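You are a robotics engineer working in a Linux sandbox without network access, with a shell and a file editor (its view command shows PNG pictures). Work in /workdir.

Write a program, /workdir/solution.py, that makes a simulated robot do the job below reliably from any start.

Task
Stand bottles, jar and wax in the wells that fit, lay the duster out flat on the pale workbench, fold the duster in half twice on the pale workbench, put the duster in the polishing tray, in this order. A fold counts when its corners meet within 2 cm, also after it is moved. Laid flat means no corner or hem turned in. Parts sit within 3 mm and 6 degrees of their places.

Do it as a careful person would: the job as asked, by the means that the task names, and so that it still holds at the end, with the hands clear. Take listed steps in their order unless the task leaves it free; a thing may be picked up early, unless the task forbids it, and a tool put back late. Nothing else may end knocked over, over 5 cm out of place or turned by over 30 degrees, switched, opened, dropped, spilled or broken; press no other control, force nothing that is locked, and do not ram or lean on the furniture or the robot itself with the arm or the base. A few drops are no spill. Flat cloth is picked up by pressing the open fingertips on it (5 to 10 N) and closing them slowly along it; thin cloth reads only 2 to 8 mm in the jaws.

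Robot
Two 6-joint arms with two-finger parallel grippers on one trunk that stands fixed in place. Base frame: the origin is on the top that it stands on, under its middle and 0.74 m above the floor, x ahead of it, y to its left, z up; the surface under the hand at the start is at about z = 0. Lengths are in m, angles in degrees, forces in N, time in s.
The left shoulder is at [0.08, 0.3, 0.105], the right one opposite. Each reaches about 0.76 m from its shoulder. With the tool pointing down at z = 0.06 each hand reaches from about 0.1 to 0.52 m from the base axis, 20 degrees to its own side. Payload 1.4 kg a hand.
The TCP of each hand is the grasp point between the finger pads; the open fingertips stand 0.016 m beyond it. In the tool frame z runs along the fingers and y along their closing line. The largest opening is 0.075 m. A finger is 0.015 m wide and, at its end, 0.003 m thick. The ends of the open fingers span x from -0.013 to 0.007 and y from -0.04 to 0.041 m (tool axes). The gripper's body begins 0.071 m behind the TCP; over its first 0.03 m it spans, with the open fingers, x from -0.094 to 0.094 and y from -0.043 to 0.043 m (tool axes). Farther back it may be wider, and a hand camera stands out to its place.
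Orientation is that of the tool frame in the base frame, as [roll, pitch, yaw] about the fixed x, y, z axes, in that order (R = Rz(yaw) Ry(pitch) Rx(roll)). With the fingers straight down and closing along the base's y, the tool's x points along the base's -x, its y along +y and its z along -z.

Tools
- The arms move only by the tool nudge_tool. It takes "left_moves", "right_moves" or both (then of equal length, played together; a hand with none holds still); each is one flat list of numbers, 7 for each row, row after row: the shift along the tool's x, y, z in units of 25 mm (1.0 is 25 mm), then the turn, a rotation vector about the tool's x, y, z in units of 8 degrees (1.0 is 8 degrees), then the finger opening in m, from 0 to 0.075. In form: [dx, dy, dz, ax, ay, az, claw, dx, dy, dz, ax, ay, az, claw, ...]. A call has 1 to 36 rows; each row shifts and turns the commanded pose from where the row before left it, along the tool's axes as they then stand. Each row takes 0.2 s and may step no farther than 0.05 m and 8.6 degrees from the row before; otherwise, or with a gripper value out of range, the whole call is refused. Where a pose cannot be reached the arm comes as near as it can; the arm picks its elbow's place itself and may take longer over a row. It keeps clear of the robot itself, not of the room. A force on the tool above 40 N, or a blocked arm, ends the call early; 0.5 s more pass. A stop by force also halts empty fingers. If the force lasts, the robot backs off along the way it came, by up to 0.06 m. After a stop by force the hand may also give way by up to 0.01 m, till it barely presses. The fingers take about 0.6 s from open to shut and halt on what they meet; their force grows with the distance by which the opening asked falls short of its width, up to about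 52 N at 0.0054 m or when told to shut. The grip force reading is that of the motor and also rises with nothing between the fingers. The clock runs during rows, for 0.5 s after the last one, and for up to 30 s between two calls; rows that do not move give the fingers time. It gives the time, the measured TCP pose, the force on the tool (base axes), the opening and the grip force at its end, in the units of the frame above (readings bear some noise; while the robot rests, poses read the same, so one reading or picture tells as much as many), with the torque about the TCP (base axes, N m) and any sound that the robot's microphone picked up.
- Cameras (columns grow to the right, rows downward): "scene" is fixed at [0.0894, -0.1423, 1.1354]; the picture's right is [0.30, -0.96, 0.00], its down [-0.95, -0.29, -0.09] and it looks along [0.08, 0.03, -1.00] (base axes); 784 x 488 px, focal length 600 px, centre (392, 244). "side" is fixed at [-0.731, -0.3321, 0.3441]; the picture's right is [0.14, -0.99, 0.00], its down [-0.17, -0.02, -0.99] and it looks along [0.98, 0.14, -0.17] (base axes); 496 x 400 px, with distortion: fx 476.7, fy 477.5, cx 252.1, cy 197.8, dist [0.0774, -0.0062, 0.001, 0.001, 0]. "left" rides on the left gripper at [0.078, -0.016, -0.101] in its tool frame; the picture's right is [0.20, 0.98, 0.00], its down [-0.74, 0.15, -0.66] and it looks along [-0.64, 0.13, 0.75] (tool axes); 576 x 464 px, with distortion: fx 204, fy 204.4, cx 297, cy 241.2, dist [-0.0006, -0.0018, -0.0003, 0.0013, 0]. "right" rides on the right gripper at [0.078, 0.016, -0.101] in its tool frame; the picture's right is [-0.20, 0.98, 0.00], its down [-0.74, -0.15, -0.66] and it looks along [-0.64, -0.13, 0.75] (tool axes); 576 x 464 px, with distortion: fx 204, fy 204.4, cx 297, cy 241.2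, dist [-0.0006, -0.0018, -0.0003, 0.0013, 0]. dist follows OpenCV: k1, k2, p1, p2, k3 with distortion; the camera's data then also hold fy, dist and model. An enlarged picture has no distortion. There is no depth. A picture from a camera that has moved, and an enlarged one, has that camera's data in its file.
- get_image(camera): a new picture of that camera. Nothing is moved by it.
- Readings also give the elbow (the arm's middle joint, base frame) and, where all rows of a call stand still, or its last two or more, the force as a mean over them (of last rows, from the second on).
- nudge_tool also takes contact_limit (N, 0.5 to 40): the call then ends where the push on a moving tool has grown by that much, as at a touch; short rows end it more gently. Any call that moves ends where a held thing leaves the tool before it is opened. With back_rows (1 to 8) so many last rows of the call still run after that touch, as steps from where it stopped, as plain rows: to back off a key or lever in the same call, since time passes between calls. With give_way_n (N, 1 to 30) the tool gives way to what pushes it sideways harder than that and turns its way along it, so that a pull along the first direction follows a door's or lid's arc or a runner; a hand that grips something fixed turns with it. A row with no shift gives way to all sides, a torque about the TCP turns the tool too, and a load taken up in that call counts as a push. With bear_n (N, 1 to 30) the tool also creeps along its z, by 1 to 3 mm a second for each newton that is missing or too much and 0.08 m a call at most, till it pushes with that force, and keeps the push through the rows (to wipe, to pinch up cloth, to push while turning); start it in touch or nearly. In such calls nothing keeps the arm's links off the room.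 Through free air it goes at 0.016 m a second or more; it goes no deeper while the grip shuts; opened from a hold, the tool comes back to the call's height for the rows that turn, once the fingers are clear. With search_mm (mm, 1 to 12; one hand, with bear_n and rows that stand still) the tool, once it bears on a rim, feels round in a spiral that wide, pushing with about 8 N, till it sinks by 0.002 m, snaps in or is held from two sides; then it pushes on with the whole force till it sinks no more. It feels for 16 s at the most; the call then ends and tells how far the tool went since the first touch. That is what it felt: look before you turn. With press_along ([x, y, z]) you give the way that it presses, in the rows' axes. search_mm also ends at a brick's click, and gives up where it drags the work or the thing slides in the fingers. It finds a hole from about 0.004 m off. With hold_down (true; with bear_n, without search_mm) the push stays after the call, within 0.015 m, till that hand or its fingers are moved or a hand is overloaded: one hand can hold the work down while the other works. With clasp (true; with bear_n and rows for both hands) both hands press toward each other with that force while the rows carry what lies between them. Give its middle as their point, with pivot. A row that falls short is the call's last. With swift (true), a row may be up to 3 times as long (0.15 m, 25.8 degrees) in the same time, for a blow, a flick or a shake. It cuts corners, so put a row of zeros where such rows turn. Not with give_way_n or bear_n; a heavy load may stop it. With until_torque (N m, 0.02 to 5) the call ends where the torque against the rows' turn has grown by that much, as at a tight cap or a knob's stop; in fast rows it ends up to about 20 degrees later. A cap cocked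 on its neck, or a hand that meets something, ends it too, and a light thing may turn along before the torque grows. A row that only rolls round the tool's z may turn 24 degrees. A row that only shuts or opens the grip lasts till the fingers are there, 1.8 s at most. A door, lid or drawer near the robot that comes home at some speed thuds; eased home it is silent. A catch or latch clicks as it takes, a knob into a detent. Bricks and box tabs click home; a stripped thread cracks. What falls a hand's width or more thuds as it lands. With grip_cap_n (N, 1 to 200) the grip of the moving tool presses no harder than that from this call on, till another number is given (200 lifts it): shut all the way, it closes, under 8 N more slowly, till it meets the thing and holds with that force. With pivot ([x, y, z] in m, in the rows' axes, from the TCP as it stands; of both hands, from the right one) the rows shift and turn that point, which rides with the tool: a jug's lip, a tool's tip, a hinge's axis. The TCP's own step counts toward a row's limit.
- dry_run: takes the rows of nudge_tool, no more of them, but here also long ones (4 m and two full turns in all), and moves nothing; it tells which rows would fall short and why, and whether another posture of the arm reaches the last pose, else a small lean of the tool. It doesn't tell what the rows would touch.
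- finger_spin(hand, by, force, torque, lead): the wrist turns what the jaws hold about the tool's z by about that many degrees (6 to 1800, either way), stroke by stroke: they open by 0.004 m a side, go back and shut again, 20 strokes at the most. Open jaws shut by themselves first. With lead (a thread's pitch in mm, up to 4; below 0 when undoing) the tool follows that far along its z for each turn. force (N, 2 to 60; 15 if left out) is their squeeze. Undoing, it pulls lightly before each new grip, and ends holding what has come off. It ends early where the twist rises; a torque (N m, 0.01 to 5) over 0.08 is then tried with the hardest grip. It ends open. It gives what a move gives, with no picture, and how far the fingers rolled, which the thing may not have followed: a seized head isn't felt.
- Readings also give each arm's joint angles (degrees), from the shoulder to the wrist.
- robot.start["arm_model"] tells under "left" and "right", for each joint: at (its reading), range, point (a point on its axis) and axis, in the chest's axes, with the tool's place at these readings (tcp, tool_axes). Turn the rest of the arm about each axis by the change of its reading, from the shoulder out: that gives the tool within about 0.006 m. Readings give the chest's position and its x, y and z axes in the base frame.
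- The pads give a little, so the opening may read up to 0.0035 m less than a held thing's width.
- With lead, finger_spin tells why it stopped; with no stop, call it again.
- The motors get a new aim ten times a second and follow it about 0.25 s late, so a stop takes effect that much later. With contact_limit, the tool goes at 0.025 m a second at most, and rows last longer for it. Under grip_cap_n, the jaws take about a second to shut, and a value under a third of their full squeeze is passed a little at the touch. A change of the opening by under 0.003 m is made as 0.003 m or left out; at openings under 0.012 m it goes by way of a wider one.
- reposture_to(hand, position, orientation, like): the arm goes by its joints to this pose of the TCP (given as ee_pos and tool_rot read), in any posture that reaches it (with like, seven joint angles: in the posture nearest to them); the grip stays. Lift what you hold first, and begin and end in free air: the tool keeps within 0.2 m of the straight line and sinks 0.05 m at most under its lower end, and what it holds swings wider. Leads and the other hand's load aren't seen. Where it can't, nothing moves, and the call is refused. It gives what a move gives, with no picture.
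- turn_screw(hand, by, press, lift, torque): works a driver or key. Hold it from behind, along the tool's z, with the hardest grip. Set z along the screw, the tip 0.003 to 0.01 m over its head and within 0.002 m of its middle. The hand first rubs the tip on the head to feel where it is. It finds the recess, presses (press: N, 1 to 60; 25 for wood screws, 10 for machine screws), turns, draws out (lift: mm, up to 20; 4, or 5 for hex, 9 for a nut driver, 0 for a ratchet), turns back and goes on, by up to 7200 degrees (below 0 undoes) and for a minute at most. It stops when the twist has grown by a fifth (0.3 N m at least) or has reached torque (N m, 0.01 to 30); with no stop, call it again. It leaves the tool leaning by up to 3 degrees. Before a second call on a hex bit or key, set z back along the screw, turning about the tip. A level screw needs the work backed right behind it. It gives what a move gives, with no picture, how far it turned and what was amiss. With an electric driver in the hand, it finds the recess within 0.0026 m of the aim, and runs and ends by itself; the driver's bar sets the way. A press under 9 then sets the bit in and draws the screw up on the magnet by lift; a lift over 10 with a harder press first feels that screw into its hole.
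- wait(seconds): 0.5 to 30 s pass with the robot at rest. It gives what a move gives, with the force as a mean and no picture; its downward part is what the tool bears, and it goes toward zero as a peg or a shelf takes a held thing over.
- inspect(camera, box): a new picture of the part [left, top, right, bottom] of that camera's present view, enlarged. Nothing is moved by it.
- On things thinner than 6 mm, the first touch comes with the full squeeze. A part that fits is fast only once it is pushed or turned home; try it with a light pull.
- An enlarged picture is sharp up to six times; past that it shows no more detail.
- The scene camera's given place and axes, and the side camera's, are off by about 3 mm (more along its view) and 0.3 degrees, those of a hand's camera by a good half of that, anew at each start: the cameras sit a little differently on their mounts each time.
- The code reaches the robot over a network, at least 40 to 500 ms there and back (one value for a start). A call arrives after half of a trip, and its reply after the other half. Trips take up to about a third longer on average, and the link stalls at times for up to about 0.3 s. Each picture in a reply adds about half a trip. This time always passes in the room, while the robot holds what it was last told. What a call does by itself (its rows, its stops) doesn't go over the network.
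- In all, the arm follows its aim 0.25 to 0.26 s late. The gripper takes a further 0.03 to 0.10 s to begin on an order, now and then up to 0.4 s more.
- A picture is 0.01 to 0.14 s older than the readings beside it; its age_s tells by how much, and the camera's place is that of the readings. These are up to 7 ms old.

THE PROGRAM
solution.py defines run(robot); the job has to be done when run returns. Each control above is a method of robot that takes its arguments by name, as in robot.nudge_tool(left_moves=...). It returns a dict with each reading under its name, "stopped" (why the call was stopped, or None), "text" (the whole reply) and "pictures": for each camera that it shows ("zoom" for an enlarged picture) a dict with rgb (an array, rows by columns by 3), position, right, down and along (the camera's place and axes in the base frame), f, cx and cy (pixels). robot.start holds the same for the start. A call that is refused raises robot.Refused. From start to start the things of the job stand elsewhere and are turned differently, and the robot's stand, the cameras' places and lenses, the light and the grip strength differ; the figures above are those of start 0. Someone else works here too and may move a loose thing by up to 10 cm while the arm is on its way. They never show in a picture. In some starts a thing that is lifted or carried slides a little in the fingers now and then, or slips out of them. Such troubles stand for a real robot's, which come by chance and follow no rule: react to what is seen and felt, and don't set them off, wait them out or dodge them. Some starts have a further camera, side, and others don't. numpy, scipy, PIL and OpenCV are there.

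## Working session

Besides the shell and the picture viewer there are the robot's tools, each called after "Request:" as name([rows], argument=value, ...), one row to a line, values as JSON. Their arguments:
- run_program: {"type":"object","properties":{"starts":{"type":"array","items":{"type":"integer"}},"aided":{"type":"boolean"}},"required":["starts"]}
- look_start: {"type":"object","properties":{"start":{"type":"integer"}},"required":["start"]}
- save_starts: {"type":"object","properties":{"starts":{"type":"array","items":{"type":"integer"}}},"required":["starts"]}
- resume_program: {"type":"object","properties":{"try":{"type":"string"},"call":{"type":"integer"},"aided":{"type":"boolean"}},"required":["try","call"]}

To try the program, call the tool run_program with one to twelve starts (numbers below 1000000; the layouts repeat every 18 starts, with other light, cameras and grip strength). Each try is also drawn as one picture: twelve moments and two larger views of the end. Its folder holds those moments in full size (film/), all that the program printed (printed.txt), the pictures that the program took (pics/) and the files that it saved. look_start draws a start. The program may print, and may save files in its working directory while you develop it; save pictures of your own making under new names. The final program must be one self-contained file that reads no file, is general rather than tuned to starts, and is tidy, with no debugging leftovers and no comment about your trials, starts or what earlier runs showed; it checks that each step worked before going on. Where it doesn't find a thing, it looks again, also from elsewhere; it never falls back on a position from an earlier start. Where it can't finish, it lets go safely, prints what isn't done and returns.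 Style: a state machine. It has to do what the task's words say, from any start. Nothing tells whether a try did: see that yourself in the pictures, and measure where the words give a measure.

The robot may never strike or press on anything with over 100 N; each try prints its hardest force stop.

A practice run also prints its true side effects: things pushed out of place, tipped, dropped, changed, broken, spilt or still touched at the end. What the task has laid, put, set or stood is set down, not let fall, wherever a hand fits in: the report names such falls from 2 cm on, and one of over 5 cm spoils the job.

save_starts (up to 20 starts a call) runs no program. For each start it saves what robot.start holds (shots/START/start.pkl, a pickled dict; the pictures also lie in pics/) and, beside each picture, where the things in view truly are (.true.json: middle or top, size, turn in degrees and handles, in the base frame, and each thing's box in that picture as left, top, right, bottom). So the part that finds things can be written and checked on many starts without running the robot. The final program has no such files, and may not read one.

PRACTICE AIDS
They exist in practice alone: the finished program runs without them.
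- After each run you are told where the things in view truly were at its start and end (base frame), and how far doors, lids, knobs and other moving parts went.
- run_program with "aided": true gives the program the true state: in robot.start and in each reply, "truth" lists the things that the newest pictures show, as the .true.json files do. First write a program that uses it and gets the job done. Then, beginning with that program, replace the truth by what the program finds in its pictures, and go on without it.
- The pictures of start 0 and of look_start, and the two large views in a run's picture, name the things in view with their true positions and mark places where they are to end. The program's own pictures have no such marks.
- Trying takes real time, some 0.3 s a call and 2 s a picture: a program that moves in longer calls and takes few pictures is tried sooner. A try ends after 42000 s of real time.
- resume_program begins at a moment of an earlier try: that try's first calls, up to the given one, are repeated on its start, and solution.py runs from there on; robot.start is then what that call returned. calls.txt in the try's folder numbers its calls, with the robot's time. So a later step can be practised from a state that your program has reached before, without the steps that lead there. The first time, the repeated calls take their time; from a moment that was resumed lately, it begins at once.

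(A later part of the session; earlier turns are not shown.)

```bash
cd /workdir && ls parts dev runs | head -120 && wc -l parts/*.py dev/*.py
```

```text
dev:
__pycache__
arm1.py
arm2.py
ba.py
build.py
cal1.pkl
cal1.py
cal2.pkl
cal3.pkl
cam.py
core.py
ex.py
exp.py
h.py
kin.py
lib.py
mont.py
mv.py
off.py
t1.py
t2.py
t3.py
t4.py
t5.py
t6.py
t7.py
t8.py
tray.py

parts:
10_base.py
20_arm.py
30_tray.py
40_room.py
50_slide.py
60_cloth.py
70_hands.py

runs:
002_start0
004_start0
005_start0
006_start0
007_start0
007_start30
007_start9
008_start1
008_start14
008_start22
009_start1
009_start12
009_start14
009_start22
010_start30
011_start0
011_start4
011_start9
012_start9
013_start9
014_start9
015_start9
016_start9
017_start9
018_start9
019_start9
020_start9
021_start9
022_start9
023_start9
024_start0
024_start1
024_start15
024_start16
024_start4
024_start9
025_start4
026_start0
026_start1
026_start4
027_start9
028_start9
029_start9
030_start9
031_start9
032_start9
033_start9
034_start9
035_start9
036_start9
037_start9
038_start9
039_start9
040_start9
041_start9
042_start9
043_start9
044_start9
   150 parts/10_base.py
   258 parts/20_arm.py
   261 parts/30_tray.py
   189 parts/40_room.py
   107 parts/50_slide.py
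    90 parts/60_cloth.py
   156 parts/70_hands.py
    16 dev/arm1.py
    48 dev/arm2.py
    27 dev/ba.py
     4 dev/build.py
    20 dev/cal1.py
    17 dev/cam.py
  1211 dev/core.py
    53 dev/ex.py
    49 dev/exp.py
    34 dev/h.py
    57 dev/kin.py
    83 dev/lib.py
    12 dev/mont.py
     9 dev/mv.py
     7 dev/off.py
    12 dev/t1.py
     8 dev/t2.py
    11 dev/t3.py
     6 dev/t4.py
    25 dev/t5.py
    10 dev/t6.py
     9 dev/t7.py
    16 dev/t8.py
   104 dev/tray.py
  3059 total
```

```bash
cd /workdir && cat parts/10_base.py parts/20_arm.py
```

```text
"""Stand four containers in their wells, spread and fold a duster, and put it in the tray."""
import itertools

import cv2
import numpy as np
from scipy import ndimage
from scipy.optimize import least_squares

# ------------------------------------------------------------------ geometry

UP = np.array([0.0, 0.0, 1.0])


class Setback(Exception):
    """A step did not work out; the state machine decides what follows."""


def vec(*parts):
    return np.hstack(parts).astype(float)


def unit(v):
    v = np.asarray(v, float)
    return v / (np.linalg.norm(v) + 1e-12)


def dist(a, b):
    return float(np.linalg.norm(np.asarray(a, float) - b))


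def wrap(angle, period=360.0):
    return (angle + period / 2) % period - period / 2


def heading(v):
    return float(np.degrees(np.arctan2(v[1], v[0])))


def toward(angle):
    return np.array([np.cos(np.radians(angle)), np.sin(np.radians(angle))])


def rot_x(angle):
    c, s = np.cos(np.radians(angle)), np.sin(np.radians(angle))
    return np.array([[1, 0, 0], [0, c, -s], [0, s, c]])


def rot_y(angle):
    c, s = np.cos(np.radians(angle)), np.sin(np.radians(angle))
    return np.array([[c, 0, s], [0, 1, 0], [-s, 0, c]])


def rot_z(angle):
    c, s = np.cos(np.radians(angle)), np.sin(np.radians(angle))
    return np.array([[c, -s, 0], [s, c, 0], [0, 0, 1]])


def rot(vector):
    """Rotation matrix of a rotation vector in degrees."""
    return cv2.Rodrigues(np.radians(np.asarray(vector, float)))[0]


def rotvec(R):
    """Rotation vector of a rotation matrix, in degrees."""
    axis = np.array([R[2, 1] - R[1, 2], R[0, 2] - R[2, 0], R[1, 0] - R[0, 1]]) / 2
    sine = np.linalg.norm(axis)
    return axis * np.degrees(np.arctan2(sine, (np.trace(R) - 1) / 2)) / max(sine, 1e-12)


def upright(yaw):
    """Tool pointing straight down, its camera looking along the heading yaw."""
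    return rot_z(yaw) @ np.diag([-1.0, 1.0, -1.0])


def leaning(yaw, lean, lean_heading):
    """As upright, with the fingertips swung out by lean toward lean_heading."""
    return rot_z(lean_heading) @ rot_y(-lean) @ upright(yaw - lean_heading)


# ------------------------------------------------------------------- cameras

def project(cam, points):
    d = np.asarray(points, float) - cam["position"]
    z = np.maximum(d @ cam["along"], 1e-4)
    x, y = d @ cam["right"] / z, d @ cam["down"] / z
    if cam.get("dist") is not None:
        k1, k2, p1, p2, k3 = cam["dist"]
        xs, ys = np.clip(x, -2, 2), np.clip(y, -2, 2)
        r2 = xs * xs + ys * ys
        gain = 1 + r2 * (k1 + r2 * (k2 + r2 * k3))
        x, y = (x * gain + 2 * p1 * xs * ys + p2 * (r2 + 2 * xs * xs),
                y * gain + p1 * (r2 + 2 * ys * ys) + 2 * p2 * xs * ys)
    return np.stack([cam["f"] * x + cam["cx"], cam.get("fy", cam["f"]) * y + cam["cy"]], -1)


def in_picture(cam, pixels, border=0):
    rows, cols = cam["rgb"].shape[:2]
    return ((pixels > border) & (pixels < [cols - border, rows - border])).all(-1)


def sample(image, pixels):
    """Image values at pixel places given in an array of any shape."""
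    shape = pixels.shape[:-1]
    flat = (pixels.reshape(-1, 2) - 0.5).astype(np.float32)
    count = len(flat)
    flat = np.vstack([flat, np.zeros((1000 - count % 1000, 2), np.float32)]).reshape(-1, 1000, 2)
    values = cv2.remap(image, flat[..., 0], flat[..., 1], cv2.INTER_LINEAR, borderMode=cv2.BORDER_REPLICATE)
    return values.reshape(-1, *image.shape[2:])[:count].reshape(*shape, *image.shape[2:])


def carried(cam, R, shift):
    """The camera after the rigid motion x -> R x + shift."""
    return dict(cam, position=R @ cam["position"] + shift,
                right=R @ cam["right"], down=R @ cam["down"], along=R @ cam["along"])


def nudged(cam, change, pivot):
    """The camera shifted (mm) and turned (degrees) about a pivot."""
    R = rot(change[3:])
    return carried(cam, R, pivot - R @ pivot + change[:3] / 1000)


class Grid:
    """A top-down raster of part of the bench; rows run along x, columns along y."""

    def __init__(self, low, high, cell):
        self.low, self.cell = np.array(low, float), cell
        self.shape = tuple(np.ceil((np.array(high) - low) / cell).astype(int))

    def places(self):
        return self.place(np.moveaxis(np.indices(self.shape), 0, -1))

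    def place(self, index):
        return self.low + np.asarray(index) * self.cell

    def index(self, place):
        return (np.asarray(place)[..., :2] - self.low) / self.cell

    def read(self, raster, place):
        i = np.clip(np.rint(self.index(place)).astype(int), 0, np.array(self.shape) - 1)
        return raster[i[..., 0], i[..., 1]]

    def picture(self, cam, z=0.0):
        """The camera's picture laid on the plane z, and which cells it covers."""
        points = np.dstack([self.places(), np.full(self.shape, z)])
        pixels = project(cam, points)
        shrink = self.cell * cam["f"] / max(cam["position"][2], 0.1)
        rgb = cv2.GaussianBlur(cam["rgb"], (0, 0), 0.4 * shrink) if shrink > 1.5 else cam["rgb"]
        return sample(rgb, pixels), in_picture(cam, pixels, 1)


# ---------------------------------------------------------------------- arms

UPPER_ARM, FOREARM, FOREARM_BEND, WRIST = 0.264, 0.2523, 13.76, 0.0738
WRIST_TO_TCP = np.array([0.044, 0.0, 0.1667])
FINGERTIP = np.array([-0.003, 0.0, 0.016])
JOINT_LOW = np.array([-140.0, -80.0, 26.0, -83.0, -80.0, -113.0])
JOINT_HIGH = np.array([140.0, 112.0, 168.0, 83.0, 80.0, 113.0])
OPEN = 0.075
# Spread of the errors that an arm is calibrated for: joint zeros (degrees), base shift (mm),
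# base tilt (degrees), elbow sag (degrees per metre of lever), camera mount (mm, degrees).
ERROR_SPREAD = vec([0.4, 0.5, 1.0, 3, 2.5, 3], [10, 8, 3], [0.25, 0.25], [2.0], [1.7] * 3, [0.2] * 3)


def chain(axis, q):
    """TCP, tool axes and the places of shoulder, elbow, wrist and hand for joint angles q."""
    turn = rot_z(q[0])
    shoulder = axis + 0.02 * turn[:, 0]
    elbow = shoulder + UPPER_ARM * turn @ rot_y(q[1])[:, 2]
    wrist = elbow + FOREARM * turn @ rot_y(q[1] + q[2] - FOREARM_BEND)[:, 2]
    pitch = turn @ rot_y(q[1] + q[2] + q[3])
    hand = wrist + WRIST * pitch[:, 2]
    R = pitch @ rot_x(q[4]) @ rot_z(q[5])
    return hand + R @ WRIST_TO_TCP, R, (shoulder, elbow, wrist, hand)


def solve_chain(axis, p, R):
    """Joint angles for a pose, or None where it is too far."""
    hand = p - R @ WRIST_TO_TCP - axis
    yaw = heading(hand)
    local = rot_z(-yaw) @ R
    swing = np.degrees(np.arcsin(np.clip(-local[1, 2], -1, 1)))
    pitch = wrap(heading([local[2, 2], local[0, 2]]) - 120) + 120
    roll = heading((rot_x(-swing) @ rot_y(-pitch) @ local)[:, 0])
    out, up = vec(np.hypot(hand[0], hand[1]) - 0.02, hand[2]) - WRIST * toward(pitch)[::-1]
    cosine = (out ** 2 + up ** 2 - UPPER_ARM ** 2 - FOREARM ** 2) / (2 * UPPER_ARM * FOREARM)
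    if abs(cosine) > 1:
        return None
    bend = np.degrees(np.arccos(cosine))
    shoulder = heading([up, out]) - heading(vec(UPPER_ARM, 0) + FOREARM * toward(bend))
    return vec(yaw, shoulder, bend + FOREARM_BEND, pitch - shoulder - bend - FOREARM_BEND, swing, roll)


def slack(q):
    """Degrees that the nearest joint has left to its limit."""
    return -90.0 if q is None else float(min((q - JOINT_LOW).min(), (JOINT_HIGH - q).min()))


class Arm:
    """One arm, commanded in true poses; its calibration turns them into motor poses."""

    def __init__(self, rig, name):
        self.rig, self.name = rig, name
        self.side = 1 if name == "left" else -1
        self.axis = np.array([0.06, 0.3 * self.side, 0.105])
        self.errors = np.zeros(len(ERROR_SPREAD))
        self.sightings = []
        self.calibrated = self.holding = False
        self.yaw = 0.0
        self.width = self.reading("width")
        self.aim = p, R = self.motor_pose()
        self.camera = carried(rig.reply["pictures"][name], R.T, -R.T @ p)
        self.rest = None, None

    def reading(self, what):
        return self.rig.reply[f"{self.name}_{what}"]

    def motor_pose(self):
        roll, pitch, yaw = self.reading("tool_rot")
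        return vec(self.reading("ee_pos")), rot_z(yaw) @ rot_y(pitch) @ rot_x(roll)

    def motor_joints(self, pose=None):
        return solve_chain(self.axis, *(pose or self.motor_pose()))

    def bearing(self, place):
        return heading(np.asarray(place)[:2] - self.axis[:2])

    def radius(self, place):
        return dist(np.asarray(place)[:2], self.axis[:2])

    @staticmethod
    def joint_errors(q, errors):
        lever = FOREARM * np.sin(np.radians(q[1] + q[2] - FOREARM_BEND)) + 0.1 * np.sin(np.radians(q[1:4].sum()))
        return errors[:6] + vec(0, 0, errors[11] * (lever - 0.25), 0, 0, 0)

    def true_pose(self, q, errors=None):
        errors = self.errors if errors is None else errors
        p, R, _ = chain(self.axis, q + self.joint_errors(q, errors))
        tilt = rot(vec(errors[9:11], 0))
        return self.axis + tilt @ (p - self.axis) + errors[6:9] / 1000, tilt @ R

    def joints_for(self, p, R):
        untilt = rot(vec(-self.errors[9:11], 0))
        q = solve_chain(self.axis, self.axis + untilt @ (p - self.errors[6:9] / 1000 - self.axis), untilt @ R)
        return None if q is None else q - self.joint_errors(q, self.errors)

    def pose(self):
        return self.true_pose(self.motor_joints())

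    def aimed(self):
        return self.true_pose(self.motor_joints(self.aim))

    def tip(self):
        p, R = self.pose()
        return p + R @ FINGERTIP

    def true_camera(self, cam, q, errors=None):
        """A picture of this hand's camera with the camera put where it truly was."""
        errors = self.errors if errors is None else errors
        p0, R0, _ = chain(self.axis, q)
        p, R = self.true_pose(q, errors)
        turn = R @ rot(errors[15:18]) @ R0.T
        offset = R0.T @ (cam["position"] - p0) + errors[12:15] / 1000
        return carried(cam, turn, p + R @ offset - turn @ cam["position"])

    def learn(self, cam, q, seen, covariance):
        """Add a measured place of the hand camera and fit the arm's errors to all so far."""
        bare = [{k: c[k] for k in ("position", "right", "down", "along")} for c in (cam, seen)]
        weight = np.linalg.inv(np.linalg.cholesky(covariance + np.diag([0.6] * 3 + [0.04] * 3)))
        self.sightings.append((bare[0], q, bare[1], weight))
        self.errors = least_squares(self.misfit, self.errors, loss="soft_l1", f_scale=2.0,
                                    x_scale=ERROR_SPREAD).x

    def misfit(self, errors):
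        parts = [errors / ERROR_SPREAD]
        for cam, q, seen, weight in self.sightings:
            model = self.true_camera(cam, q, errors)
            turn = sum(np.outer(model[k], seen[k]) for k in ("right", "down", "along"))
            parts.append(weight @ vec(1000 * (model["position"] - seen["position"]), rotvec(turn)))
        return np.concatenate(parts)

    def spheres(self, q, width):
        """Centres and radii of balls that enclose the arm; the fingers' ten come first."""
        p, R = self.true_pose(q)
        shoulder, elbow, wrist, hand = chain(self.axis, q)[2]
        crank = elbow + 0.06 * rot_z(q[0]) @ rot_y(q[1] + q[2] - 90)[:, 2]
        finger = [(-0.003, 0.002, 0.008, 0.008), (-0.012, 0.005, -0.012, 0.014), (-0.008, 0.01, -0.036, 0.015),
                  (-0.04, 0.01, -0.035, 0.016), (-0.078, 0.01, -0.05, 0.016)]
        balls = [(x, s * (width / 2 + y), z, r) for x, y, z, r in finger for s in (-1, 1)]
        balls += [(x, y, -0.08, 0.026) for x in (-0.02, -0.07) for y in (-0.02, 0.02)]
        balls += [(0.085, -0.016 * self.side, -0.105, 0.02), (0.035, 0, -0.115, 0.015), (-0.044, 0, -0.12, 0.035)]
        balls = np.array(balls)
        motor = hand - 0.066 * rot_z(q[0]) @ rot_y(q[1:4].sum())[:, 0]
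        links = [motor, hand, wrist, elbow, crank]
        links += [a + (b - a) * t for a, b in ((shoulder, elbow), (crank, wrist)) for t in (0.25, 0.5, 0.75)]
        return (np.vstack([p + balls[:, :3] @ R.T, links]),
                vec(balls[:, 3], 0.043, 0.045, 0.05, 0.055, 0.045, [0.04] * 6))

    def resting_spheres(self):
        if self.rest[0] is not self.aim:
            self.rest = self.aim, self.spheres(self.motor_joints(self.aim), OPEN)
        return self.rest[1]

    def sweep(self, q0, q1):
        """Joint angles, one set for each row, along a straight line in joint space."""
        poses = [chain(self.axis, q0 + (q1 - q0) * k / 8)[:2] for k in range(9)]
        longest = max(max(dist(a[0], b[0]) / 0.044, np.linalg.norm(rotvec(a[1].T @ b[1])) / 8)
                      for a, b in zip(poses, poses[1:]))
        count = int(max(1, np.ceil(8 * longest)))
        return [q0 + (q1 - q0) * k / count for k in range(1, count + 1)]

    def rows(self, path):
        rows, (p0, R0) = [], self.aim
        for q in path:
            p1, R1, _ = chain(self.axis, q)
            rows += vec(R0.T @ (p1 - p0) / 0.025, rotvec(R0.T @ R1) / 8, self.width).tolist()
            p0, R0 = p1, R1
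        return rows

    def play(self, path, width=None, **options):
        return self.rig.play([self], [path], width, **options)

    def follow(self, poses, **options):
        return self.rig.follow([self], [[pose] for pose in poses], **options)

    def shift(self, by, **options):
        p, R = self.aimed()
        return self.follow([(p + by, R)], **options)

    def hold(self, width=None, rows=1, **options):
        return self.rig.hold([self], width, rows, **options)

    def settle(self, p, R):
        self.rig.settle([self], [(p, R)])


def lines(arms, stations, step, turn):
    """For each arm the joint angles, row by row, along straight lines through its poses."""
    paths, last = [[] for _ in arms], [arm.aimed() for arm in arms]
    for poses in stations:
        moves = [(p1 - p0, rotvec(R0.T @ R1)) for (p0, R0), (p1, R1) in zip(last, poses)]
        count = int(np.ceil(max(max(np.linalg.norm(d) / step, np.linalg.norm(w) / turn, 1) for d, w in moves)))
        for arm, path, (p, R), (d, w) in zip(arms, paths, last, moves):
            path += [arm.joints_for(p + d * k / count, R @ rot(w * k / count)) for k in range(1, count + 1)]
        last = poses
    return paths


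class Rig:
    """The robot's calls, with the last readings kept."""

    def __init__(self, robot):
        self.robot, self.reply = robot, robot.start
        self.scene = robot.start["pictures"]["scene"]
        self.arms = [Arm(self, "left"), Arm(self, "right")]

    def other(self, arm):
        return self.arms[arm is self.arms[0]]

    def play(self, arms, paths, width=None, **options):
        """Run joint paths of equal length together; gives why they were stopped, or None."""
        if min(slack(q) for path in paths for q in path) < -2:
            raise Setback("a pose on the way is out of reach")
        for arm in arms:
            arm.width = arm.width if width is None else width
        for first in range(0, len(paths[0]), 36):
            parts = [path[first:first + 36] for path in paths]
            moves = {f"{arm.name}_moves": arm.rows(part) for arm, part in zip(arms, parts)}
            self.reply = self.robot.nudge_tool(**moves, **options)
            stopped = self.reply["stopped"] or ("out of reach" if "out of reach" in self.reply["text"] else None)
            free = not stopped and not {"bear_n", "give_way_n"} & set(options)
            for arm, part in zip(arms, parts):
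                arm.aim = chain(arm.axis, part[-1])[:2] if free else arm.motor_pose()
            if stopped:
                return stopped
        return None

    def follow(self, arms, stations, step=0.04, turn=7.5, **options):
        return self.play(arms, lines(arms, stations, step, turn), **options)

    def hold(self, arms, width=None, rows=1, **options):
        """Stand still, with a new opening if one is given."""
        return self.play(arms, [[arm.motor_joints(arm.aim)] * rows for arm in arms], width, **options)

    def settle(self, arms, poses):
        """Take out what the soft joints leave between the tools and their poses."""
        for _ in range(3):
            if all(dist(p, now) < 0.001 and np.linalg.norm(rotvec(axes.T @ R)) < 0.7
                   for (p, R), (now, axes) in zip(poses, (arm.pose() for arm in arms))):
                break
            for arm in arms:
                arm.aim = arm.motor_pose()
            self.follow(arms, [poses])

    def wait(self, seconds):
        self.reply = self.robot.wait(seconds=seconds)

    def picture(self, camera):
        return self.robot.get_image(camera=camera)["pictures"][camera]

    def close_up(self, camera, view, points, pad=4):
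        """An enlarged picture of the part of a view that holds the points."""
        size = np.array(view["rgb"].shape[1::-1])
        pixels = project(view, points)
        low = np.clip(pixels.min(0) - pad, 0, size - 24)
        high = np.clip(pixels.max(0) + pad, low + 24, size)
        return self.robot.inspect(camera=camera, box=[int(v) for v in (*low, *high)])["pictures"]["zoom"]
```

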